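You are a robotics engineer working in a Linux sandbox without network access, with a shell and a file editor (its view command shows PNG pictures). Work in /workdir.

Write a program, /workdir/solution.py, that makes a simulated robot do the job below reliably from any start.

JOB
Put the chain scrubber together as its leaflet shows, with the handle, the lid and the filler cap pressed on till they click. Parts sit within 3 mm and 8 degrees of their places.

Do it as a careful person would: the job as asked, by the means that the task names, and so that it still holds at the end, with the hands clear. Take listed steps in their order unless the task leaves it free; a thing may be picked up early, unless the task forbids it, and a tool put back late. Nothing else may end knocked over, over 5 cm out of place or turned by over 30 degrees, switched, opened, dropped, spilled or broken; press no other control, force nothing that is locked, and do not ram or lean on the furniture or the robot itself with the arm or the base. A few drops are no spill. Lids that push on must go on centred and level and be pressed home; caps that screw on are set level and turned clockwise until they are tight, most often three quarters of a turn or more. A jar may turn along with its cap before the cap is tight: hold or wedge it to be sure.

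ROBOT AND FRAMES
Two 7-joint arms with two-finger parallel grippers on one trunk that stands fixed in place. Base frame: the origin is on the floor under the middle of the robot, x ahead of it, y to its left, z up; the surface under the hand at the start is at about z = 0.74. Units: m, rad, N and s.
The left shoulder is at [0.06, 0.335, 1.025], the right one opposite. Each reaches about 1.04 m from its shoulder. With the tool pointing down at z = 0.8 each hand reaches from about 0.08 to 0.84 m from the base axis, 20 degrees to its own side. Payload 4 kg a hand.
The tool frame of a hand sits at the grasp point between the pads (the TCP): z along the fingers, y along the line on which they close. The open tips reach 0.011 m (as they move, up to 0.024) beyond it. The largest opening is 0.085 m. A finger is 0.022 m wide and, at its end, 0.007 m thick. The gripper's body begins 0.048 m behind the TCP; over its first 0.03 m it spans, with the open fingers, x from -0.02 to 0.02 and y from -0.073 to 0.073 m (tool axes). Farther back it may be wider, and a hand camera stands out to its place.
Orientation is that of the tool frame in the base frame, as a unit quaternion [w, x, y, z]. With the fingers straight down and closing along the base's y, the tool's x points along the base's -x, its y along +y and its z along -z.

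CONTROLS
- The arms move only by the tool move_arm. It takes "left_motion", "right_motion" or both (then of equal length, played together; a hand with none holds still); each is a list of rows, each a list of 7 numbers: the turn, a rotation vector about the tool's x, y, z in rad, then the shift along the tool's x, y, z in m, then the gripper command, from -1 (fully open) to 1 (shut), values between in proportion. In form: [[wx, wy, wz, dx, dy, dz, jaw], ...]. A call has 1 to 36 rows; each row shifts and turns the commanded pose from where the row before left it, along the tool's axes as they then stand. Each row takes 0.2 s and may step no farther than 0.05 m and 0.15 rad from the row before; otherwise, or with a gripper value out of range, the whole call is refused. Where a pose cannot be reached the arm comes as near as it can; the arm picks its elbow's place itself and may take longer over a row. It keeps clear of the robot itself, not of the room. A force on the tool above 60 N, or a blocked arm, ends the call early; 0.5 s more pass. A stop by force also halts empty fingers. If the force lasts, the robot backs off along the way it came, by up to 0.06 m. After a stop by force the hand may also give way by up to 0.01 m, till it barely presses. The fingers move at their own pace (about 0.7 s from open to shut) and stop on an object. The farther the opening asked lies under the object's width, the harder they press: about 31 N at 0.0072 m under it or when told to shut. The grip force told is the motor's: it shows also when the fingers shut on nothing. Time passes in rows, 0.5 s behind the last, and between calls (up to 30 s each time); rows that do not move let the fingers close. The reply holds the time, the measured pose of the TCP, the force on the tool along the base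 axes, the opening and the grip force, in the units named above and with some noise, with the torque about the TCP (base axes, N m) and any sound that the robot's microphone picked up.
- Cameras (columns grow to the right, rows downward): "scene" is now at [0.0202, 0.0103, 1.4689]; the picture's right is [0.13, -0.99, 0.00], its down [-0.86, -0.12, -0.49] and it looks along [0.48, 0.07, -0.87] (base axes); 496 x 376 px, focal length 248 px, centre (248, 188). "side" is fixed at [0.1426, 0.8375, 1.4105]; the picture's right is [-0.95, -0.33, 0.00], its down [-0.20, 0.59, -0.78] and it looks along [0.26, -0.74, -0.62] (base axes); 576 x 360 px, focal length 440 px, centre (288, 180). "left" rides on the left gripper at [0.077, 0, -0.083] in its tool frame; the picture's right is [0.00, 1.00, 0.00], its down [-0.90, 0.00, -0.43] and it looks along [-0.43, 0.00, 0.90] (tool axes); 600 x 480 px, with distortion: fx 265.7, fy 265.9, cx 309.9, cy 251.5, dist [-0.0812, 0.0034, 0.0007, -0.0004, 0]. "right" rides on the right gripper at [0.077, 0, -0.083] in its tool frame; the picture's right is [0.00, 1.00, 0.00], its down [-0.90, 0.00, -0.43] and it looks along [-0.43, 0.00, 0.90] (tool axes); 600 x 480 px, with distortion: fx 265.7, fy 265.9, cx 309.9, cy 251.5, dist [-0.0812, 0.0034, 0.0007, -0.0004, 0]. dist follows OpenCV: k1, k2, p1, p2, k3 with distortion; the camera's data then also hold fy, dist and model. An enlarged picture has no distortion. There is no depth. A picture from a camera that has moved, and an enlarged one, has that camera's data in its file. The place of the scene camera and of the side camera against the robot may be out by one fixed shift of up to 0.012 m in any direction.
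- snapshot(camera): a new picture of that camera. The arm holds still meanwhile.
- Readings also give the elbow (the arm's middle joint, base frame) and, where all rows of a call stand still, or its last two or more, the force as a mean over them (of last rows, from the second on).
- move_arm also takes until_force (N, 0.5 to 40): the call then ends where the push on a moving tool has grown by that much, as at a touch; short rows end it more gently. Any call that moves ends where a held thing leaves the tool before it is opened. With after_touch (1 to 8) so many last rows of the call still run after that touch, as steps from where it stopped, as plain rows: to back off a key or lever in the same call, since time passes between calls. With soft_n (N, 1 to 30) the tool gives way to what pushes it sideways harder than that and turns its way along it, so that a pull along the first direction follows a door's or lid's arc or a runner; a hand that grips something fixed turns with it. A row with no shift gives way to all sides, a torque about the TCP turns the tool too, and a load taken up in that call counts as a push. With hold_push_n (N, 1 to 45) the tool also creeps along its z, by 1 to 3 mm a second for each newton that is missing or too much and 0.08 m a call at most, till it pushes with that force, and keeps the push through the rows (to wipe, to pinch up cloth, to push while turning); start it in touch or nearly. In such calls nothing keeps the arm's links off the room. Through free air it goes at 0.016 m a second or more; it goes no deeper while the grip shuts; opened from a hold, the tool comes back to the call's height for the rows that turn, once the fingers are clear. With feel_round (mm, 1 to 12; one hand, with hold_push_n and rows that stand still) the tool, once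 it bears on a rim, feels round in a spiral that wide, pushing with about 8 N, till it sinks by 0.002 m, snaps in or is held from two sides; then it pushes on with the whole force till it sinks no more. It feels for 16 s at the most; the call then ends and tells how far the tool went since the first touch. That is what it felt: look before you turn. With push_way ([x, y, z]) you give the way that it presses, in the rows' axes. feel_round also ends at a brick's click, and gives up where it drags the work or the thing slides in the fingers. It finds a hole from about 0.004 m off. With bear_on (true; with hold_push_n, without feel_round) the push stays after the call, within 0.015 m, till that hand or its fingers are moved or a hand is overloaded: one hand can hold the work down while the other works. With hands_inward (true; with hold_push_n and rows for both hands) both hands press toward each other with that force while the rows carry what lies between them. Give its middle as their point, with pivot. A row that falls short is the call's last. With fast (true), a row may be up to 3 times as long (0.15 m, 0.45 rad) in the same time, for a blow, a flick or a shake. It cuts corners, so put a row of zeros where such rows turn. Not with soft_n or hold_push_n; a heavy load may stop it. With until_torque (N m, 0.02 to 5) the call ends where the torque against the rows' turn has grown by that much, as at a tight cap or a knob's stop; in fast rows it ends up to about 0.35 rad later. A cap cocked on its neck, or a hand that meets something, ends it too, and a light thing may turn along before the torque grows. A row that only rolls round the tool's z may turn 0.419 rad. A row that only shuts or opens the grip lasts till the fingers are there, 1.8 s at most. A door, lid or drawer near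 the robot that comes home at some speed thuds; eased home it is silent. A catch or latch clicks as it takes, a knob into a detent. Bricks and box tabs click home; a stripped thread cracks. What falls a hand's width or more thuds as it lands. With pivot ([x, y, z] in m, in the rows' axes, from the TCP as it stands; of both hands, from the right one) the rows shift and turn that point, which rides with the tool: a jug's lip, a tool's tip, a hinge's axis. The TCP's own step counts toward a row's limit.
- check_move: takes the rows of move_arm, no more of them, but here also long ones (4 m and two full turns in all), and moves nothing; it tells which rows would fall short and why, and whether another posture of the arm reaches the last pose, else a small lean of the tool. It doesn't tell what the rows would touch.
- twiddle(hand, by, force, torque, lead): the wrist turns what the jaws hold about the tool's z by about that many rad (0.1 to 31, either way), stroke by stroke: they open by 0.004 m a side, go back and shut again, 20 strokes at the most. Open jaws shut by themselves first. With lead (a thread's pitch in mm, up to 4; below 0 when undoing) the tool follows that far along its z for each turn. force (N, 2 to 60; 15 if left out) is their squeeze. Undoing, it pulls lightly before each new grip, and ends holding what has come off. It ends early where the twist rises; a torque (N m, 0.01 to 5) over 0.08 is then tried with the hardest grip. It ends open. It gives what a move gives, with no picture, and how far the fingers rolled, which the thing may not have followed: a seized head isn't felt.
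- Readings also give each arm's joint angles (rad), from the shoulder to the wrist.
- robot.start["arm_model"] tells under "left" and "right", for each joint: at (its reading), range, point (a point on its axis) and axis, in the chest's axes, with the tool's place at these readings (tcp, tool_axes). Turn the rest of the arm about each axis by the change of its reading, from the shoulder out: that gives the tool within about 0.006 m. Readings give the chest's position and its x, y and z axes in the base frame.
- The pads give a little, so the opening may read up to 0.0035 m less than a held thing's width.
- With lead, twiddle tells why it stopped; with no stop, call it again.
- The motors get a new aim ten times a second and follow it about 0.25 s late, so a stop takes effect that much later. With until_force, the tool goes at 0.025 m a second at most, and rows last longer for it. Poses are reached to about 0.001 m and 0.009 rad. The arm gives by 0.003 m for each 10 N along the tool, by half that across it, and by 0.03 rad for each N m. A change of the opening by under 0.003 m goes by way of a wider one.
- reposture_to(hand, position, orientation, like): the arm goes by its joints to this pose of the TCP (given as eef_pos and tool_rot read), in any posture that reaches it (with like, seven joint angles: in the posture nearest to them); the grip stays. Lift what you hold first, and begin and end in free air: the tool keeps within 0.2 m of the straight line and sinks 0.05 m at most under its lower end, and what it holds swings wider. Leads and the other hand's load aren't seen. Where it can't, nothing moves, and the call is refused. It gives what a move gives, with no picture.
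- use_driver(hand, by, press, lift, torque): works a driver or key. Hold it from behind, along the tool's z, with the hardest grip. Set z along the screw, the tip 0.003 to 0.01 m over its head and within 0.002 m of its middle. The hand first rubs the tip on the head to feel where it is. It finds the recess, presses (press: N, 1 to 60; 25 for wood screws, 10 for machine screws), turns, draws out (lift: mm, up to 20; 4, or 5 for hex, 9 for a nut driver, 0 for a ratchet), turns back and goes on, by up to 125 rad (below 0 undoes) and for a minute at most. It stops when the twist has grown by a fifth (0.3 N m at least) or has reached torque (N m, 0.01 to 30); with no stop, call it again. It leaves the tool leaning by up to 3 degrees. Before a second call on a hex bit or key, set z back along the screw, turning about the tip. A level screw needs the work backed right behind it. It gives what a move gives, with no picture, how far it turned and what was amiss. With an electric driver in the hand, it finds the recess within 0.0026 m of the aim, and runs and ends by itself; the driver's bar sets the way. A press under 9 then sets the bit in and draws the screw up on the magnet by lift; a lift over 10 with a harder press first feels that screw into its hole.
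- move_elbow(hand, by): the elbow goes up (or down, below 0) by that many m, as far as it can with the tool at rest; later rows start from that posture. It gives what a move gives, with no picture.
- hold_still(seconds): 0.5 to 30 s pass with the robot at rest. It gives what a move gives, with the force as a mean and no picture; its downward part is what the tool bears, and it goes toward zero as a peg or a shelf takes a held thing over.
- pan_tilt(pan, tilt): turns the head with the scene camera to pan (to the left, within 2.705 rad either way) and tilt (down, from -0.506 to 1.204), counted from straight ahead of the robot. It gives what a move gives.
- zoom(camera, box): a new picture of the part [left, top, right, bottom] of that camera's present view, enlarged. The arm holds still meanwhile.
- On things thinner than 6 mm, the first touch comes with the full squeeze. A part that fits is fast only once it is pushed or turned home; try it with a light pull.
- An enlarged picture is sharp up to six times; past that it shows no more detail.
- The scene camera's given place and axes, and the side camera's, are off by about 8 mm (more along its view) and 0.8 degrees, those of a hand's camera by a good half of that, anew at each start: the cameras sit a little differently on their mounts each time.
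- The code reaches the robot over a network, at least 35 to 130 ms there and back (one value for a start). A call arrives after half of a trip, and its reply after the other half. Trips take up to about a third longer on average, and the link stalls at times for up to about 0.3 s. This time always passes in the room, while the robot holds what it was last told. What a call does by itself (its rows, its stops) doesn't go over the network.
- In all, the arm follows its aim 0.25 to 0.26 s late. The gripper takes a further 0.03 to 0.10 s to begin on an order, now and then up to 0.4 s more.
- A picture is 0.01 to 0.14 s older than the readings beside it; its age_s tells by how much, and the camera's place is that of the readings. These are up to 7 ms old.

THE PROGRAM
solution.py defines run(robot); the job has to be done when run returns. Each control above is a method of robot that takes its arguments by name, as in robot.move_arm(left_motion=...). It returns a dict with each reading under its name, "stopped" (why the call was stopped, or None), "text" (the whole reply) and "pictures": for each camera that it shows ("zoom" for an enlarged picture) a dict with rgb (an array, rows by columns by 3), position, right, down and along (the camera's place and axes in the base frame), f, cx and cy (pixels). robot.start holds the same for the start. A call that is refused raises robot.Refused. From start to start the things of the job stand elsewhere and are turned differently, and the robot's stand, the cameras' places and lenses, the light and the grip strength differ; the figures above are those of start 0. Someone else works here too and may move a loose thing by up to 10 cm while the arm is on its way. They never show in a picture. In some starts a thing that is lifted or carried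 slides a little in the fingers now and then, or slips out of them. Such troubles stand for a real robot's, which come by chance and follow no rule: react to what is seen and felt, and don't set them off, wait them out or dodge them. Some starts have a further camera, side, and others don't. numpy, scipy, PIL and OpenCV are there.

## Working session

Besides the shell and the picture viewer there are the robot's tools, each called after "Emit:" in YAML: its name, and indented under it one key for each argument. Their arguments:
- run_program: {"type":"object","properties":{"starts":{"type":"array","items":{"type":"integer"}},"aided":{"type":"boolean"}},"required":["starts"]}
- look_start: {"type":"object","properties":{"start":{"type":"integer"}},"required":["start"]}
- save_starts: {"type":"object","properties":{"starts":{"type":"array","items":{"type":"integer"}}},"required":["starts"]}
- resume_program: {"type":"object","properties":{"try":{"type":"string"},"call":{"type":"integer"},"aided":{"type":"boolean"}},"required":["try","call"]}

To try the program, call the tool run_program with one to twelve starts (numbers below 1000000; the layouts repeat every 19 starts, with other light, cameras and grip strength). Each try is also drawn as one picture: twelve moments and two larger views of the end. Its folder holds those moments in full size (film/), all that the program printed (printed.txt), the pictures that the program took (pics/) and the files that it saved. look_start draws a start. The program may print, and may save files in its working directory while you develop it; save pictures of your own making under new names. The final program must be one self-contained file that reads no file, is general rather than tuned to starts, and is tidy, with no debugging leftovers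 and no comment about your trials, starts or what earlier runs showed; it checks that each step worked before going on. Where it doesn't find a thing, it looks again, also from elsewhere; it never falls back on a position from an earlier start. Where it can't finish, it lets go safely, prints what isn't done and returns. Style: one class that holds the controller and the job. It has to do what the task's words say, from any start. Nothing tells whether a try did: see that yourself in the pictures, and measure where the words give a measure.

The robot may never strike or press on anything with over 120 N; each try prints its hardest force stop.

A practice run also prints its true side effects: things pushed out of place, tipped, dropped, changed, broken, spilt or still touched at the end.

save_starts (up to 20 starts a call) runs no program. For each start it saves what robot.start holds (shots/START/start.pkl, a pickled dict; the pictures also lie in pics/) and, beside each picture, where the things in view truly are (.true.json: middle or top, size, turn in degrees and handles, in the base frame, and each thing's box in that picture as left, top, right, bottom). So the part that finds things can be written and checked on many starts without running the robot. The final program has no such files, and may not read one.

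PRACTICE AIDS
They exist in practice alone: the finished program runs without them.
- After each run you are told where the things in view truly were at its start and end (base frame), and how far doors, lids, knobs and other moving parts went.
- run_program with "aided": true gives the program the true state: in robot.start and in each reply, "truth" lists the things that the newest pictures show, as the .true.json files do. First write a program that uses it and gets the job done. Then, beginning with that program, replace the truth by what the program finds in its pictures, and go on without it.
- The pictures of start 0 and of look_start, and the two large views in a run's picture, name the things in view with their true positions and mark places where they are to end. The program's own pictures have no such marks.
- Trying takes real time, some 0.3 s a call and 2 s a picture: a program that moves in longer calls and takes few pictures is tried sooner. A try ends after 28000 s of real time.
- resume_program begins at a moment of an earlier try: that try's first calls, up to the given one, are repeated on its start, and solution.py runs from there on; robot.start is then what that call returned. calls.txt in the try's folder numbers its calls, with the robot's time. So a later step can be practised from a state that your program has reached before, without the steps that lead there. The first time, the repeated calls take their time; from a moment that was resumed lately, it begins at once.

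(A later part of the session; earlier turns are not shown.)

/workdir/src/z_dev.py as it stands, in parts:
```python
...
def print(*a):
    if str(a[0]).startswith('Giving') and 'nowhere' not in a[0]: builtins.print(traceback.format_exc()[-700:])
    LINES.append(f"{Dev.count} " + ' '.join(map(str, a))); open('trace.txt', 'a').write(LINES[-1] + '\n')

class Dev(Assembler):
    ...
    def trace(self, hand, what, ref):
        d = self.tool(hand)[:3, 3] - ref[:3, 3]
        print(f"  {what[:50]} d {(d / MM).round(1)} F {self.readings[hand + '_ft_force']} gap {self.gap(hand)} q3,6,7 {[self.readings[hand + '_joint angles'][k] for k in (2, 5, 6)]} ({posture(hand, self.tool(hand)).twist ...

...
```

```bash
cd /workdir; cat src/a_geom.py
```

```text
"""Assembles the chain scrubber in the order of its leaflet.

Parts are found by colour with the head camera and then measured by fitting their outlines to
enlarged pictures of the hand cameras, whose mounts are first calibrated on the scrubber's body.
Poses are 4x4 matrices in metres; the parts' dimensions are written in millimetres.
"""
import functools
import itertools
from types import SimpleNamespace

import cv2
import numpy as np
from scipy.optimize import least_squares
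from scipy.spatial import ConvexHull
from scipy.spatial.transform import Rotation

MM = 1e-3
TABLE_Z = 0.74
FULL_GAP = 0.085
HANDS = ("left", "right")
SIDE = {"left": 1, "right": -1}
SHOULDER = np.array([0.06, 0.335, 1.025])
UPPER_ARM, FOREARM, WRIST_TO_TCP = 0.421, 0.314, 0.31
IMPOSSIBLE = 100
QUARTER = np.pi / 2


# ---------------------------------------------------------------- poses

def pose(position=(0, 0, 0), turn=(0, 0, 0)):
    T = np.eye(4)
    T[:3, :3] = Rotation.from_rotvec(turn).as_matrix()
    T[:3, 3] = position
    return T


def at(x=0.0, y=0.0, z=0.0, yaw=0.0):
    """A level pose from millimetres and a heading in radians."""
    return pose(np.array([x, y, z]) * MM, (0, 0, yaw))


def inv(T):
    return np.linalg.inv(T)


def apply(T, points):
    return np.asarray(points) @ T[:3, :3].T + T[:3, 3]


def shifted(T, by):
    return pose(by) @ T


def raised(T, by):
    return shifted(T, (0, 0, by))


def backed(tool, by):
    return tool @ pose((0, 0, -by))


def turn_of(T):
    return Rotation.from_matrix(T[:3, :3]).as_rotvec()


def heading(T):
    return np.arctan2(-T[0, 1], T[1, 1])


def wrap(angle):
    return (angle + np.pi) % (2 * np.pi) - np.pi


def norm(vector):
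    return float(np.linalg.norm(vector))


def apart(T, other):
    """The distance between two poses along the table."""
    return norm(T[:2, 3] - other[:2, 3])


def line(start, end, spin=0.0, stride=0.04):
    """Poses, one for each row, along the straight line between two poses; spin is the turn about the vertical."""
    rest, shift = turn_of(inv(at(yaw=spin) @ start) @ end), end[:3, 3] - start[:3, 3]
    count = int(np.ceil(max(norm(shift) / stride, (abs(spin) + norm(rest)) / 0.14) - 1e-6))
    poses = [at(yaw=spin * k / count) @ start @ pose(turn=rest * k / count) for k in range(1, count + 1)]
    for k, T in enumerate(poses, 1):
        T[:3, 3] = start[:3, 3] + shift * k / count
    return poses


def like_turns(period):
    """The turns about its own z that leave a thing looking the same; a round thing has the period 0."""
    return np.arange(0, 2 * np.pi - 0.01, period or np.pi / 6)


def nearest_alike(T, other, period):
    """Of the poses that look like T, the one that is turned most like the other."""
    turn = heading(inv(T) @ other)
    return T @ at(yaw=period * round(turn / period) if period else turn)


FINGERS_DOWN = np.diag([-1.0, 1.0, -1.0, 1.0])


def tool_down(position, yaw):
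    return pose(position, (0, 0, yaw)) @ FINGERS_DOWN


def upright(tool):
    return tool_down(tool[:3, 3], heading(tool))


# ---------------------------------------------------------------- shapes: lists of convex pieces

def box(xs, ys, zs, rounding=0.5):
    """The corners of a box with rounded edges."""
    low, high = np.array([xs, ys, zs], float).T
    ways = np.array([w for w in itertools.product((0, 1, 2), repeat=3) if max(w) == 2], float)
    ways /= np.linalg.norm(ways, axis=1, keepdims=True)
    corner = (high - low) / 2 - rounding + rounding * ways
    signs = np.array(list(itertools.product((-1, 1), repeat=3)))
    return ((low + high) / 2 + (signs[:, None] * corner).reshape(-1, 3)) * MM


def lathe(axis, *profile):
    """The corners of a turned piece about the y or z axis, from (position, radius) pairs."""
    a = np.linspace(0, 2 * np.pi, 32, endpoint=False)
    rings = np.vstack([np.c_[r * np.cos(a), r * np.sin(a), np.full(len(a), h)] for h, r in profile])
    return (rings if axis == "z" else rings[:, [0, 2, 1]]) * MM


def placed(T, pieces):
    return [apply(T, piece) for piece in pieces]


def bounding_box(points):
    return np.array(list(itertools.product(*zip(points.min(0), points.max(0)))))


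def middle_of(points):
    return (points.min(0) + points.max(0)) / 2


# Weights on red, green and blue that are high on a piece and lower around it.
BLUE, YELLOW, RED = (-1, 0, 1), (0.5, 0.5, -1), (1, -1, 0)
DARK, WHITE, ANY = (-0.45, -0.35, -0.2), (0, 0.3, 0.7), (0, 0, 0)


def kind(pieces, cuts, tint, height=0, period=np.pi, marks=None, core=None):
    """How a thing looks.

    pieces are (corners, colour key) pairs; marks are those of them that are traced in pictures, and core is the one
    to take hold of. Its blob is sought where a colour key in cuts exceeds one of its levels, and tint bounds its
    blueness and redness against the table. Its frame stands at height; after a turn by period it looks the same.
    """
    marks = marks or pieces
    return SimpleNamespace(
        solid=[piece for piece, _ in pieces], core=pieces[0][0] if core is None else core,
        shape=[piece for piece, _ in marks], keys=np.array([key for _, key in marks], float), cuts=cuts,
        tint=np.array(tint), height=height * MM, period=period, perched=False, righted=None)


def reframed(model, T, **changes):
    """The same thing in another frame, in which its own frame has the pose T."""
    moved = {"solid": placed(T, model.solid), "shape": placed(T, model.shape), "core": apply(T, model.core)}
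    return SimpleNamespace(**{**vars(model), **moved, **changes})


def freedom_of(model, shift, turn, rise=0.0):
    """How a thing's pose can vary; a perched thing whose height is open may also be tilted."""
    return shift, shift, rise, 0.3 * bool(rise and model.perched), 0, turn if model.period else 0


AXLE = lathe("y", (-19.5, 2.2), (-18.9, 2.8), (18.9, 2.8), (19.5, 2.2))
BRISTLES = [(lathe("z", (0, 9), (20, 9)), ANY)]
BODY = [(box((-75, 75), (-23, 23), (0, 41.5)), BLUE), (box((-75, 75), (7.3, 23), (0, 52)), BLUE),
        (box((-75, 75), (-23, -7.3), (0, 52)), BLUE), (box((-15.6, 15.6), (20, 41.1), (0, 15)), BLUE),
        (box((-13.4, 13.4), (-36, -20), (0, 34)), BLUE)]
KINDS = {
    "body": kind(BODY, {BLUE: (0.3, 0.5)}, ((0.5, 2), (-0.9, -0.15)), period=2 * np.pi),
    "closed body": kind(BODY + [(box((-78.5, 78.5), (-26.3, 26.3), (46.5, 69), 0.9), BLUE)],
                        {BLUE: (0.2, 0.3)}, ((0.3, 1.2), (-0.6, -0.1)), period=2 * np.pi),
    "lid": kind([(box((-78.5, 78.5), (-26.4, 26.4), (0, 22.8), 0.9), BLUE)],
                {BLUE: (0.2, 0.3)}, ((0.27, 0.58), (-0.3, -0.08))),
    "tray": kind([(box((-50, 50), (-40, 40), (0, 28), 5), RED)], {RED: (0.3,)}, ((-1.5, -0.1), (0.35, 2))),
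    "stand": kind([(box((-77, 77), (-24, 24), (0, 4)), RED)], {RED: (0.1, 0.15)}, ((-0.6, -0.1), (0.1, 0.35))),
    "pad": kind([(box((-10.5, 10.5), (-18.5, 18.5), (0, 28), 2), YELLOW)],
                {(-0.5, 1.5, -1): (0.18, 0.3)}, ((-1.5, -0.35), (-0.05, 0.2))),
    "wheel": kind([(lathe("y", (-7, 16.8), (7, 16.8)), RED), (lathe("y", (-14.7, 5), (14.7, 5)), DARK),
                   (AXLE, DARK)],
                  {RED: (0.07, 0.13, 0.2, 0.28, 0.35)}, ((-1.4, -0.3), (0.25, 0.8)),
                  height=25, core=lathe("y", (-19.5, 17), (19.5, 17))),
    "roller": kind([(lathe("y", (-14.7, 6), (-13, 8), (-5.8, 8), (-4.8, 6.5)), WHITE),
                    (lathe("y", (14.7, 6), (13, 8), (5.8, 8), (4.8, 6.5)), WHITE),
                    (lathe("y", (-6, 6.5), (6, 6.5)), WHITE), (AXLE, DARK)],
                   {(-1.5, 0, 2.5): (-0.3, 0.0, 0.2, 0.35)}, ((0.03, 0.35), (-0.15, 0.03)),
                   height=25, core=lathe("y", (-19.5, 8), (19.5, 8))),
    "handle": kind([(box((-9.9, 9.9), (-48.6, 48.6), (23, 41), 4), DARK),
                    (box((-9.9, 9.9), (-48.6, -35.2), (0, 30), 2.5), DARK),
                    (box((-9.9, 9.9), (43.8, 48.7), (0, 24), 1), DARK)],
                   {DARK: (0.25, 0.4, 0.55, 0.7, 0.85), (0.7, -0.4, -1.3): (0.3, 0.45)}, ((0.08, 0.38), (-0.15, 0.0)), period=2 * np.pi),
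    "magnet": kind([(box((-12, 12), (-5, 5), (0, 22), 1), (-1.6, -0.4, 1.2))],
                   {(-1.3, -0.3, 0.9): (0.15, 0.25, 0.35, 0.5), BLUE: (0.08, 0.12)}, ((0.04, 0.33), (-0.14, 0.01))),
    "cap": kind([(lathe("z", (6.6, 9.2), (15.8, 9.2), (17, 7.9)), RED),
                 (lathe("z", (0, 4.6), (1.5, 5.7), (6.6, 5.7)), RED)],
                {RED: (0.2, 0.4)}, ((-0.8, -0.1), (0.3, 1)), period=0),
    "brush": kind(BRISTLES, {DARK: (0.15, 0.4, 0.65)}, ((0, 0.4), (-0.16, 0.02)), period=0,
                  marks=[(lathe("z", (19.7, 4.8), (20, 4.8)), DARK)]),
}


def toppled(righted, yaw=0, period=np.pi, model=None):
    """A part that has tipped over by a quarter turn about y from the way of lying that is called righted."""
    model = model or KINDS[righted]
    tipped = pose(turn=(0, QUARTER, 0)) @ at(yaw=yaw)
    corners = apply(tipped, np.vstack(model.solid))
    tipped = shifted(tipped, -np.r_[middle_of(corners)[:2], corners[:, 2].min()])
    return reframed(model, tipped, period=period, righted=righted, tipped=tipped)


# The ways in which dropped parts come to lie; the first word of each name is that of the part.
KINDS["wheel astray"] = reframed(KINDS["wheel"], np.eye(4), height=21 * MM, perched=True)
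KINDS["roller astray"] = reframed(KINDS["roller"], np.eye(4), height=8 * MM, perched=True)
KINDS["pad on its side"] = toppled("pad")
KINDS["pad on its end"] = toppled("pad", QUARTER)
KINDS["magnet on its side"] = toppled("magnet", QUARTER)
KINDS["magnet on its end"] = toppled("magnet")
KINDS["brush on its side"] = toppled("brush", model=kind(BRISTLES, {BLUE: (0.08, 0.12)}, KINDS["brush"].tint))
KINDS["cap on its side"] = toppled("cap", period=2 * np.pi)
KINDS["cap on its head"] = toppled("cap on its side", period=0)
KINDS["handle on its end"] = toppled("handle", QUARTER, 2 * np.pi)
KINDS["handle on its back"] = toppled("handle on its end", 0, 2 * np.pi)
KINDS["handle on its left"] = toppled("handle on its end", QUARTER, 2 * np.pi)
KINDS["handle on its right"] = toppled("handle on its end", -QUARTER, 2 * np.pi)


def part_of(name):
    return name.split()[0]


def corners_of(thing):
    return apply(thing.T, np.vstack(KINDS[thing.name].solid))


def ways_to_lie(name):
    return [other for other in KINDS if part_of(other) == part_of(name)]


def easily_confused(model, T):
    """A pose, and those that a single picture hardly tells from it."""
    if model.perched:
        return [raised(T, 0.01 * abs(roll)) @ pose(turn=(roll, 0, 0)) for roll in (0, -0.4, 0.4, -0.8, 0.8)]
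    return [T, T @ at(yaw=np.pi)] if model.period > np.pi else [T]


LEAFLET = np.array([(x, y, z) for x, z in ((0, 0), (150, 265), (193, 265), (193, 0)) for y in (-210, 210)]) * MM


# ---------------------------------------------------------------- the gripper and the assembly

def tip_reach(gap):
    """How far the fingertips reach beyond the TCP."""
    return np.interp(gap / MM, (10, 21, 32, 42, 64, 85), (24.3, 24.1, 23.3, 22.4, 18, 10.6)) * MM


def finger_shape(gap):
    inner, tip = gap / MM / 2, tip_reach(gap) / MM
    finger = [box((-11, 11), (inner, inner + 7.5), (tip - 38, tip)),
              box((-14, 14), (inner + 2, inner + 22), (tip - 55, tip - 30)),
              box((-20, 20), (inner + 2, inner + 36), (-50, tip - 45))]
    return finger + [piece * (1, -1, 1) for piece in finger]


HAND_SHAPE = [box((-20, 20), (-73, 73), (-100, -48)), box((-42, 42), (-42, 42), (-300, -78)),
              box((40, 100), (-22, 22), (-128, -72)), box((0, 76), (-50, 50), (-182, -148))]


def surface_points(pieces):
    """Points spread over the bounding boxes of the pieces."""
    grid = np.array([w for w in itertools.product(np.linspace(0, 1, 5), repeat=3) if min(w) == 0 or max(w) == 1])
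    return np.vstack([piece.min(0) + grid * np.ptp(piece, axis=0) for piece in pieces])


@functools.cache
def gripper_points(gap):
    return surface_points(finger_shape(gap) + HAND_SHAPE)


def clearance(points, obstacles):
    """The least distance of the points from convex obstacles, which are given by their faces' planes."""
    return min((points @ planes[:, :3].T + planes[:, 3]).max(1).min() for planes in obstacles)


def from_shoulder(hand, T):
    """Where the wrist stands against the shoulder at a tool pose."""
    return T[:3, 3] - WRIST_TO_TCP * T[:3, 2] - SHOULDER * (1, SIDE[hand], 1)


def bearing(hand, T):
    x, y, _ = from_shoulder(hand, T)
    return np.arctan2(y, x)


def posture(hand, T):
    """About how the arm stands at a tool pose: how far its wrist is out, how bent it is and how twisted."""
    wrist = from_shoulder(hand, T)
    reach = norm(wrist)
    dip = np.arccos(np.clip((reach ** 2 + FOREARM ** 2 - UPPER_ARM ** 2) / (2 * reach * FOREARM), -1, 1))
    slope = min(dip - np.arcsin(wrist[2] / reach), 1.2)
    x, y, z = apply(at(yaw=bearing(hand, T)), (np.cos(slope), 0, -np.sin(slope))) @ T[:3, :3]
    return SimpleNamespace(reach=reach, bend=np.arctan2(np.hypot(x, y), z), twist=-SIDE[hand] * np.arctan2(y, x))


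def awkwardness(hand, T, gap, obstacles):
    """A cost of a tool pose that grows near obstacles and towards the ends of the arm's ranges."""
    arm, local = posture(hand, T), gripper_points(round(gap, 3))
    points = apply(T, local)
    room = clearance(points, obstacles)
    over_table = (points[:, 2] - 0.1 * (tip_reach(gap) - local[:, 2])).min() > TABLE_Z
    twist = max(abs(arm.twist), abs(posture(hand, upright(T)).twist))
    strains = np.array([(0.02 - room) / 0.005, (twist - 2.1) / 0.15, (arm.bend - 1.75) / 0.05,
                        (0.35 - arm.bend) / 0.04, (arm.reach - 0.58) / 0.05, (0.29 - arm.reach) / 0.02])
    possible = 0.252 < arm.reach < 0.7 and arm.bend < 2 and room > 0.002 and over_table
    return (np.maximum(strains, 0) ** 2).sum() + IMPOSSIBLE * (not possible)


def leaning(tool, gap, lean):
    """An upright tool pose leant about the line on which the fingers close, with their tips no lower than before."""
    tips = pose((0, 0, tip_reach(gap)))
    return raised(tool @ tips @ pose(turn=(0, lean, 0)) @ inv(tips), 11 * MM * abs(np.sin(lean)))


def regrips(name):
    """The ways to take a part and set it down again, either as it lies or a quarter turn nearer to upright."""
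    model = KINDS[name]
    outcomes = [(name, np.eye(4))] + ([(model.righted, model.tipped)] if model.righted else [])
    leans = (0, -0.52, 0.52, -0.65, 0.65, -0.92, 0.92, -1.05, 1.05)
    for (outcome, frame), yaw, lean in itertools.product(outcomes, np.arange(0, model.period or 1, QUARTER), leans):
        tool = at(yaw=yaw) @ FINGERS_DOWN @ pose(turn=(0, lean, 0))
        width = np.ptp(model.core @ tool[:3, 1])
        if width > 0.06 or frame[:3, 2] @ tool[:3, 2] > -0.49:
            continue
        tips = middle_of(model.core) + 5 * MM * tool[:3, 2]
        for ground in (np.eye(4), frame):
            up = ground[:3, 2]
            lowest = (tips - ground[:3, 3]) @ up - 11 * MM * abs(tool[:3, 0] @ up)
            tips += up * max(2 * MM - lowest, 0)
        yield SimpleNamespace(grasp=backed(shifted(tool, tips), tip_reach(width)), width=width, outcome=outcome,
                              frame=frame, cost=4 * abs(lean) + 50 * (outcome == name))


def handling(width, tips, yaw, entry, drop=0.0, offset=0.0, click=False):
    """How a part is handled, in millimetres.

    It is gripped across width with the fingertips at the height tips, offset along its y, the hand turned by yaw.
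    It meets its guides at the height entry over its seat, and is let go at the height drop.
    """
    reach = tip_reach(width * MM) / MM
    return SimpleNamespace(width=width * MM, tool=at(0, offset, tips + reach, yaw) @ FINGERS_DOWN,
                           entry=entry * MM, drop=drop * MM, click=click)


HANDLING = {
    "pad": handling(21, 15, QUARTER, entry=30, drop=16),
    "brush": handling(18, 7, 0, entry=26, drop=20.2),
    "wheel": handling(14, 6, 0, entry=24, drop=14),
    "roller": handling(16, -2.5, QUARTER, entry=18, drop=13.8),
    "magnet": handling(24, 5.5, QUARTER, entry=11, drop=6.3, offset=6),
    "handle": handling(20, 23.5, QUARTER, entry=22, offset=35.5, click=True),
    "lid": handling(53, 8, 0, entry=6, click=True),
    "cap": handling(18, 4, 0, entry=6, drop=2.5, click=True),
}


def leaflet_step(name, seat, top):
    """A step of the leaflet: the part's seat in the body's frame, and the spot on top where shut fingers press it."""
    return SimpleNamespace(name=name, seat=seat, press=raised(top, tip_reach(0)) @ FINGERS_DOWN, how=HANDLING[name])


STEPS = [
    leaflet_step("pad", at(-61, 0, 22), at(-61, 0, 50, QUARTER)),
    leaflet_step("brush", at(-35, 10, 26), at(-19.5, 6.5, 46)),
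    leaflet_step("brush", at(-35, -10, 26), at(-19.5, -6.5, 46)),
    leaflet_step("wheel", at(-3, 0, 31), at(-3, 0, 48)),
    leaflet_step("wheel", at(35, 0, 31), at(35, 0, 48)),
    leaflet_step("roller", at(62, 0, 38) @ pose(turn=(0, -0.33, 0)), at(62, 0, 46, QUARTER)),
    leaflet_step("magnet", at(0, 32.5, 4), at(0, 38.5, 26, QUARTER)),
    leaflet_step("handle", at(0, -76.1, 12.5), at(0, -37, 53, QUARTER)),
    leaflet_step("lid", at(0, 0, 46.5), at(0, 0, 69.5)),
    leaflet_step("cap", at(0, 0, 63.5), at(0, 0, 80.5)),
]
```

```bash
cd /workdir; cat x5.py; grep -n "SHORT\|STOP\|REPOST" runs/024_start14/trace.txt | cut -c1-260 | head -50
```

```text
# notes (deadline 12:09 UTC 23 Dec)
Leaflet order: 1 body; 2 wiper pad (yellow, end compartment); 3 two side brushes on pins; 4 two brush wheels (slots); 5 guide roller (end slot);
6 magnet into side pocket; 7 handle into opposite socket (click); 8 lid (click; hole near the middle); 9 filler cap into lid hole (click)
mont.py out ncols scale files... makes a montage. shots/0..18 = saved starts with truth.


class Off(Dev):
    def measure_held(self, hand):
        super().measure_held(hand); t = self.held; t.n = getattr(t, 'n', 0) + 1
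        if t.n == 2:
            a = np.random.rand() * 6.28; r = {'wheel': 3, 'roller': 0, 'brush': 1.8}.get(t.name, 1.4); self.body.T = self.body.T @ at(r * np.cos(a), r * np.sin(a))
def run(robot):
    watchdog(1500); d = Off(robot)
    try:
        if min(abs(robot.start['left_eef_pos'][1] - b) for b in [0.273, 0.428]) > 0.0015: d.run()
        else:
            d.prepare(); rng = np.random.default_rng()
            for k in range(22):
                t = SimpleNamespace(name=rng.choice(['brush on its side', 'cap on its side']), seat=None, T=pose(d.open_spots[rng.integers(len(d.open_spots))] + (0, rng.uniform(-.15, .15), 0), (0, 0, rng.uniform(0, 6.3))))
                keep, d.things = d.things, []; p = d.plan(t, list(d.ways_aside(t))); d.things = keep
                try:
                    d.make_room_for(p.hand); d.hover(p.hand, raised(backed(p.T @ p.way.grasp, 0.09), 0.04)); d.go(p.hand, raised(p.T @ p.way.grasp, 0.08)); d.travel(p.hand, raised(p.goal @ inv(p.way.frame) @ p.way.grasp, 0.08))
                except RuntimeError as e: print('Trouble', e); d.persist(d.let_go, None)
    except Exception: builtins.print(traceback.format_exc()[-900:])
    pickle.dump(d.log, open('log.pkl', 'wb')); builtins.print(LINES[-1])
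7:25 REPOSTURE left [-1.566, 0.529, -1.229, 1.538, 0.499, 1.429, -0.473]
14:38 REPOSTURE right [-0.162, 0.321, 0.864, 1.59, -0.248, 1.344, 0.271]
21:63 SHORT [-0.8  0.3  0.   1.6 -0.   1.3  0. ] -> [ 1.4  1.  -0.   1.1  0.9  1.5 -2.2] [0.37 0.18 0.86] [ 0.7 -0.4 -0.6] 0.63 1.43 -2.23 
23:65 SHORT [ 1.4  1.  -0.   1.1  0.9  1.5 -2.2] -> [ 1.4  1.  -0.   1.1  0.9  1.5 -2.2] [0.35 0.19 0.91] [ 0.7 -0.4 -0.6] 0.64 1.51 -2.16 
25:67 SHORT [ 1.4  1.  -0.   1.1  0.9  1.5 -2.2] -> [ 1.4  1.  -0.   1.1  0.9  1.5 -2.2] [0.35 0.19 0.91] [ 0.7 -0.4 -0.6] 0.64 1.51 -2.16 
27:69 SHORT [ 1.4  1.  -0.   1.1  0.9  1.5 -2.2] -> [ 1.4  1.  -0.   1.1  0.9  1.5 -2.2] [0.35 0.19 0.91] [ 0.7 -0.4 -0.6] 0.64 1.51 -2.16 
29:71 SHORT [ 1.4  1.  -0.   1.1  0.9  1.5 -2.2] -> [ 1.4  1.  -0.   1.1  0.9  1.5 -2.2] [0.35 0.19 0.91] [ 0.7 -0.4 -0.6] 0.64 1.51 -2.16 
31:73 SHORT [ 1.4  1.  -0.   1.1  0.9  1.5 -2.2] -> [ 1.4  1.  -0.   1.1  0.9  1.5 -2.2] [0.35 0.19 0.91] [ 0.7 -0.4 -0.6] 0.64 1.51 -2.16 
36:84 SHORT [ 0.1  0.9 -0.6  1.5  0.4  1.4 -0.4] -> [ 1.4  0.9 -0.   1.3  0.8  1.4 -2.3] [0.34 0.13 0.84] [ 0.8 -0.4 -0.5] 0.61 1.50 -2.42 
38:86 SHORT [ 1.4  0.9 -0.   1.3  0.8  1.4 -2.3] -> [ 1.4  0.9 -0.   1.3  0.8  1.4 -2.3] [0.32 0.15 0.91] [ 0.7 -0.4 -0.6] 0.61 1.52 -2.28 
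40:88 SHORT [ 1.4  0.9 -0.   1.3  0.8  1.4 -2.3] -> [ 1.4  0.9 -0.   1.3  0.8  1.4 -2.3] [0.32 0.15 0.91] [ 0.7 -0.4 -0.6] 0.61 1.52 -2.28 
42:92 REPOSTURE right [-1.56, 0.916, -1.754, 1.534, 0.915, 1.74, -0.876]
46:102 REPOSTURE right [-1.461, 0.422, -0.969, 1.543, 0.351, 1.365, -0.326]
49:114 SHORT [ 0.7  0.7 -0.4  2.   0.9  1.2  0.4] -> [ 1.3  1.  -0.4  1.3  1.1  1.6 -2.4] [0.34 0.13 0.85] [ 0.7 -0.4 -0.6] 0.60 1.40 -2.37 
51:116 SHORT [ 1.3  1.  -0.4  1.3  1.1  1.6 -2.4] -> [ 1.3  1.  -0.4  1.3  1.1  1.6 -2.4] [0.33 0.14 0.9 ] [ 0.7 -0.4 -0.6] 0.61 1.51 -2.29 
53:118 SHORT [ 1.3  1.  -0.4  1.3  1.1  1.6 -2.4] -> [ 1.3  1.  -0.4  1.3  1.1  1.6 -2.4] [0.33 0.14 0.9 ] [ 0.7 -0.4 -0.6] 0.61 1.51 -2.29 
55:120 SHORT [ 1.3  1.  -0.4  1.3  1.1  1.6 -2.4] -> [ 1.3  1.  -0.4  1.3  1.1  1.6 -2.4] [0.33 0.14 0.9 ] [ 0.7 -0.4 -0.6] 0.61 1.51 -2.29 
57:122 SHORT [ 1.3  1.  -0.4  1.3  1.1  1.6 -2.4] -> [ 1.3  1.  -0.4  1.3  1.1  1.6 -2.4] [0.33 0.14 0.9 ] [ 0.7 -0.4 -0.6] 0.61 1.51 -2.29 
59:124 SHORT [ 1.3  1.  -0.4  1.3  1.1  1.6 -2.4] -> [ 1.3  1.  -0.4  1.3  1.1  1.6 -2.4] [0.33 0.14 0.9 ] [ 0.7 -0.4 -0.6] 0.61 1.51 -2.29 
62:125 SHORT [ 1.3  1.  -0.4  1.3  1.1  1.6 -2.4] -> [ 1.3  1.  -0.4  1.3  1.1  1.6 -2.4] [0.3  0.19 0.86] [ 0.7 -0.4 -0.6] 0.65 1.61 -2.28 
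64:127 SHORT [ 1.3  1.  -0.4  1.3  1.1  1.6 -2.4] -> [ 1.3  1.  -0.4  1.3  1.1  1.6 -2.4] [0.32 0.15 0.91] [ 0.7 -0.4 -0.6] 0.61 1.53 -2.28 
66:129 SHORT [ 1.3  1.  -0.4  1.3  1.1  1.6 -2.4] -> [ 1.3  1.  -0.4  1.3  1.1  1.6 -2.4] [0.32 0.15 0.91] [ 0.7 -0.4 -0.6] 0.61 1.53 -2.28 
68:131 SHORT [ 1.3  1.  -0.4  1.3  1.1  1.6 -2.4] -> [ 1.3  1.  -0.4  1.3  1.1  1.6 -2.4] [0.32 0.15 0.91] [ 0.7 -0.4 -0.6] 0.61 1.53 -2.28 
70:133 SHORT [ 1.3  1.  -0.4  1.3  1.1  1.6 -2.4] -> [ 1.3  1.  -0.4  1.3  1.1  1.6 -2.4] [0.32 0.15 0.91] [ 0.7 -0.4 -0.6] 0.61 1.53 -2.28 
72:135 SHORT [ 1.3  1.  -0.4  1.3  1.1  1.6 -2.4] -> [ 1.3  1.  -0.4  1.3  1.1  1.6 -2.4] [0.32 0.15 0.91] [ 0.7 -0.4 -0.6] 0.61 1.53 -2.28 
76:142 SHORT [ 0.1  1.  -0.9  1.6  0.2  0.6 -2. ] -> [ 1.3  1.  -0.4  1.3  1.1  1.6 -2.5] [0.34 0.13 0.85] [ 0.7 -0.4 -0.6] 0.60 1.40 -2.37 
78:144 SHORT [ 1.3  1.  -0.4  1.3  1.1  1.6 -2.5] -> [ 1.3  1.  -0.4  1.3  1.1  1.6 -2.5] [0.32 0.14 0.9 ] [ 0.7 -0.4 -0.6] 0.61 1.50 -2.31 
80:146 SHORT [ 1.3  1.  -0.4  1.3  1.1  1.6 -2.5] -> [ 1.3  1.  -0.4  1.3  1.1  1.6 -2.5] [0.32 0.14 0.9 ] [ 0.7 -0.4 -0.6] 0.61 1.51 -2.30 
82:148 SHORT [ 1.3  1.  -0.4  1.3  1.1  1.6 -2.5] -> [ 1.3  1.  -0.4  1.3  1.1  1.6 -2.5] [0.32 0.14 0.9 ] [ 0.7 -0.4 -0.6] 0.61 1.51 -2.30 
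84:150 SHORT [ 1.3  1.  -0.4  1.3  1.1  1.6 -2.5] -> [ 1.3  1.  -0.4  1.3  1.1  1.6 -2.5] [0.32 0.14 0.9 ] [ 0.7 -0.4 -0.6] 0.61 1.51 -2.30 
86:152 SHORT [ 1.3  1.  -0.4  1.3  1.1  1.6 -2.5] -> [ 1.3  1.  -0.4  1.3  1.1  1.6 -2.5] [0.32 0.14 0.9 ] [ 0.7 -0.4 -0.6] 0.61 1.51 -2.30 
89:154 REPOSTURE right [-1.346, 0.356, -0.778, 1.552, 0.253, 1.337, -0.241]
93:169 SHORT [ 0.8  1.  -0.5  1.3  0.6  1.6  0.2] -> [ 1.6  1.   0.3  1.3  0.6  1.3 -2.2] [0.34 0.13 0.85] [ 0.7 -0.4 -0.6] 0.60 1.40 -2.37 
95:171 SHORT [ 1.6  1.   0.3  1.3  0.6  1.3 -2.2] -> [ 1.6  1.   0.3  1.3  0.6  1.3 -2.2] [0.33 0.15 0.91] [ 0.7 -0.4 -0.6] 0.61 1.52 -2.28 
97:173 SHORT [ 1.6  1.   0.3  1.3  0.6  1.3 -2.2] -> [ 1.6  1.   0.3  1.3  0.6  1.3 -2.2] [0.33 0.15 0.91] [ 0.7 -0.4 -0.6] 0.61 1.52 -2.28 
99:175 SHORT [ 1.6  1.   0.3  1.3  0.6  1.3 -2.2] -> [ 1.6  1.   0.3  1.3  0.6  1.3 -2.2] [0.33 0.15 0.91] [ 0.7 -0.4 -0.6] 0.61 1.52 -2.28 
101:177 SHORT [ 1.6  1.   0.3  1.3  0.6  1.3 -2.2] -> [ 1.6  1.   0.3  1.3  0.6  1.3 -2.2] [0.33 0.15 0.91] [ 0.7 -0.4 -0.6] 0.61 1.52 -2.28 
103:179 SHORT [ 1.6  1.   0.3  1.3  0.6  1.3 -2.2] -> [ 1.6  1.   0.3  1.3  0.6  1.3 -2.2] [0.33 0.15 0.91] [ 0.7 -0.4 -0.6] 0.61 1.52 -2.28 
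107:187 SHORT [ 0.6  0.9 -0.2  1.2 -0.4  1.1 -1.3] -> [ 1.6  1.   0.4  1.3  0.5  1.3 -2.1] [0.34 0.13 0.84] [ 0.8 -0.4 -0.5] 0.61 1.50 -2.42 
```

```bash
cd /workdir; for s in 14 15; do echo == $s; python3 - <<EOF
import re
last=None
for l in open('runs/024_start$s/trace.txt'):
    if 'SHORT' in l or 'STOP' in l or 'FORCE' in l:
        m=re.findall(r'\[[^\]]*\]',l)
        if 'SHORT' in l and m[0]==m[1]: continue
        print(l[:230].rstrip())
EOF
done; ls runs/024_start15; tail -5 runs/024_start15/calls.txt | cut -c1-300
```

```text
== 14
63 SHORT [-0.8  0.3  0.   1.6 -0.   1.3  0. ] -> [ 1.4  1.  -0.   1.1  0.9  1.5 -2.2] [0.37 0.18 0.86] [ 0.7 -0.4 -0.6] 0.63 1.43 -2.23
84 SHORT [ 0.1  0.9 -0.6  1.5  0.4  1.4 -0.4] -> [ 1.4  0.9 -0.   1.3  0.8  1.4 -2.3] [0.34 0.13 0.84] [ 0.8 -0.4 -0.5] 0.61 1.50 -2.42
114 SHORT [ 0.7  0.7 -0.4  2.   0.9  1.2  0.4] -> [ 1.3  1.  -0.4  1.3  1.1  1.6 -2.4] [0.34 0.13 0.85] [ 0.7 -0.4 -0.6] 0.60 1.40 -2.37
142 SHORT [ 0.1  1.  -0.9  1.6  0.2  0.6 -2. ] -> [ 1.3  1.  -0.4  1.3  1.1  1.6 -2.5] [0.34 0.13 0.85] [ 0.7 -0.4 -0.6] 0.60 1.40 -2.37
169 SHORT [ 0.8  1.  -0.5  1.3  0.6  1.6  0.2] -> [ 1.6  1.   0.3  1.3  0.6  1.3 -2.2] [0.34 0.13 0.85] [ 0.7 -0.4 -0.6] 0.60 1.40 -2.37
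187 SHORT [ 0.6  0.9 -0.2  1.2 -0.4  1.1 -1.3] -> [ 1.6  1.   0.4  1.3  0.5  1.3 -2.1] [0.34 0.13 0.84] [ 0.8 -0.4 -0.5] 0.61 1.50 -2.42
== 15
55 SHORT [-0.8  0.3  0.   1.6 -0.   1.3  0. ] -> [ 1.2  1.3 -0.5  0.1  0.5  1.8 -0.5] [0.33 0.41 0.86] [ 0.5  0.6 -0.6] 0.57 0.42 -2.00
57 SHORT [ 1.2  1.3 -0.5  0.1  0.5  1.8 -0.5] -> [ 1.2  1.3 -0.5  0.   0.5  1.8 -0.5] [0.34 0.33 0.93] [ 0.  0. -1.] 0.75 1.86 -0.47
65 SHORT [ 1.2  1.3 -0.5  0.   0.5  1.8 -0.5] -> [ 1.2  1.2 -0.5  0.   0.5  1.8 -0.5] [0.33 0.32 0.97] [ 0.  0. -1.] 0.75 1.90 -0.47
66 SHORT [ 1.2  1.2 -0.5  0.   0.5  1.8 -0.5] -> [-0.6  0.3  0.3  1.6 -0.1  1.3  0.2] [ 0.35 -0.62  1.04] [ 0.  0. -1.] 0.52 1.31 -0.00
75 SHORT [ 1.4  0.9  0.3  1.6  2.   0.3 -2.5] -> [ 1.1  1.3 -0.4  0.   0.4  1.7 -0.4] [0.31 0.09 0.85] [ 0.6  0.  -0.8] 0.43 0.78 0.87
89 SHORT [ 1.3  0.7 -0.2  1.9  1.1  0.9  0.8] -> [ 1.6  0.9  0.3  1.1  0.4  1.2 -1.9] [0.29 0.23 0.86] [ 0.8 -0.2 -0.6] 0.63 1.43 -2.21
97 SHORT [ 1.2  0.7 -0.4  1.9  1.2  1.   0.7] -> [ 1.1  1.3 -0.3  0.   0.3  1.8  0.3] [0.37 0.39 0.86] [ 0.4  0.7 -0.6] 0.55 0.28 -2.35
100 SHORT [ 1.1  1.3 -0.3  0.   0.3  1.8  0.3] -> [-0.2  0.3  0.8  1.6 -0.2  1.3  0.3] [ 0.35 -0.62  1.04] [ 0.  0. -1.] 0.52 1.31 -0.00
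111 SHORT [-0.8  0.3  0.   1.6 -0.   1.3  0. ] -> [ 1.   1.2 -0.6  0.4  0.6  1.6  0.2] [0.4  0.43 0.85] [-0.2  0.9 -0.5] 0.64 0.72 1.98
116 SHORT [-0.7  0.3  0.1  1.6 -0.   1.3  0. ] -> [ 1.2  1.3 -0.5  0.   0.5  1.8 -0.7] [0.31 0.42 0.86] [ 0.6  0.5 -0.6] 0.60 0.63 -1.89
119 SHORT [ 1.2  1.3 -0.5  0.   0.5  1.8 -0.7] -> [-0.5  0.3  0.4  1.6 -0.1  1.3  0.1] [ 0.35 -0.62  1.04] [ 0.  0. -1.] 0.52 1.31 -0.00
129 SHORT [ 0.3  1.3 -0.9  1.2 -0.   1.2  1.8] -> [ 1.2  1.3 -0.2  0.   0.2  1.8 -0.2] [0.29 0.41 0.86] [ 0.7  0.4 -0.6] 0.62 0.82 -1.87
132 SHORT [ 1.2  1.3 -0.1  0.   0.1  1.8 -0.2] -> [-0.3  0.3  0.7  1.6 -0.2  1.3  0.2] [ 0.35 -0.62  1.04] [ 0.  0. -1.] 0.52 1.31 -0.00
140 SHORT [ 0.9  0.6  0.5  2.5  1.4  0.6 -3.1] -> [ 1.   0.7  0.7  2.5  1.5  0.5 -3.1] [0.41 0.48 0.85] [ 0.4  0.7 -0.6] 0.25 0.91 -2.67
144 SHORT [-0.8  0.3  0.1  1.6 -0.   1.3  0. ] -> [ 1.4  1.1 -0.1  0.9  0.9  1.4 -2. ] [0.36 0.26 0.86] [ 0.8 -0.2 -0.6] 0.67 1.44 -2.06
153 SHORT [-0.7  0.3  0.1  1.6 -0.   1.3  0. ] -> [ 1.4  1.  -0.1  1.   0.9  1.2 -1.8] [0.36 0.32 0.86] [ 0.8  0.  -0.6] 0.64 1.15 -1.97
158 STOP stopped in row 3 (left hand): the arm was blocked (hand on something outside); the commanded pose is now the measured one
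158 SHORT [-0.1  1.   0.4  1.2 -0.   1.9 -2.8] -> [-0.1  1.   0.4  1.2 -0.   1.8 -2.8] [0.43 0.46 0.85] [-0.8 -0.  -0.6] 0.63 1.86 -3.00
160 STOP stopped in row 3 (left hand): the arm was blocked (hand on something outside); the commanded pose is now the measured one
160 SHORT [-0.1  1.   0.4  1.2 -0.   1.8 -2.8] -> [-0.1  1.   0.4  1.2 -0.   1.9 -2.8] [0.43 0.46 0.91] [-0.8 -0.  -0.6] 0.63 1.94 -2.99
162 STOP stopped in row 2 (left hand): the arm was blocked (hand on something outside); the commanded pose is now the measured one
162 SHORT [-0.1  1.   0.4  1.2 -0.   1.9 -2.8] -> [-0.   1.   0.4  1.2 -0.   1.9 -2.8] [0.44 0.46 0.92] [-0.8 -0.  -0.6] 0.64 1.99 -2.98
164 STOP stopped in row 3 (left hand): the arm was blocked (hand on something outside); the commanded pose is now the measured one
166 STOP stopped in row 2 (left hand): the arm was blocked (hand on something outside); the commanded pose is now the measured one
168 STOP stopped in row 4 (left hand): the arm was blocked (hand on something outside); the commanded pose is now the measured one
168 SHORT [-0.   1.   0.4  1.2 -0.   1.9 -2.8] -> [-0.   0.9  0.4  1.2 -0.   1.9 -2.8] [0.42 0.45 0.93] [-0.8 -0.  -0.6] 0.63 2.01 -2.98
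015_sight_body.png
016_calib_body.png
018_calib_body.png
020_calib_body.png
022_calib_body.png
024_calib_body.png
028_sight_body.png
029_calib_body.png
031_calib_body.png
033_calib_body.png
035_calib_body.png
037_calib_body.png
046_stock.png
calls.txt
film
film.png
log.pkl
pics
printed.txt
solution.py
trace.txt
164 499.3 s move_arm
165 500.0 s move_arm
166 501.8 s move_arm
167 502.5 s move_arm
168 504.6 s move_arm
```

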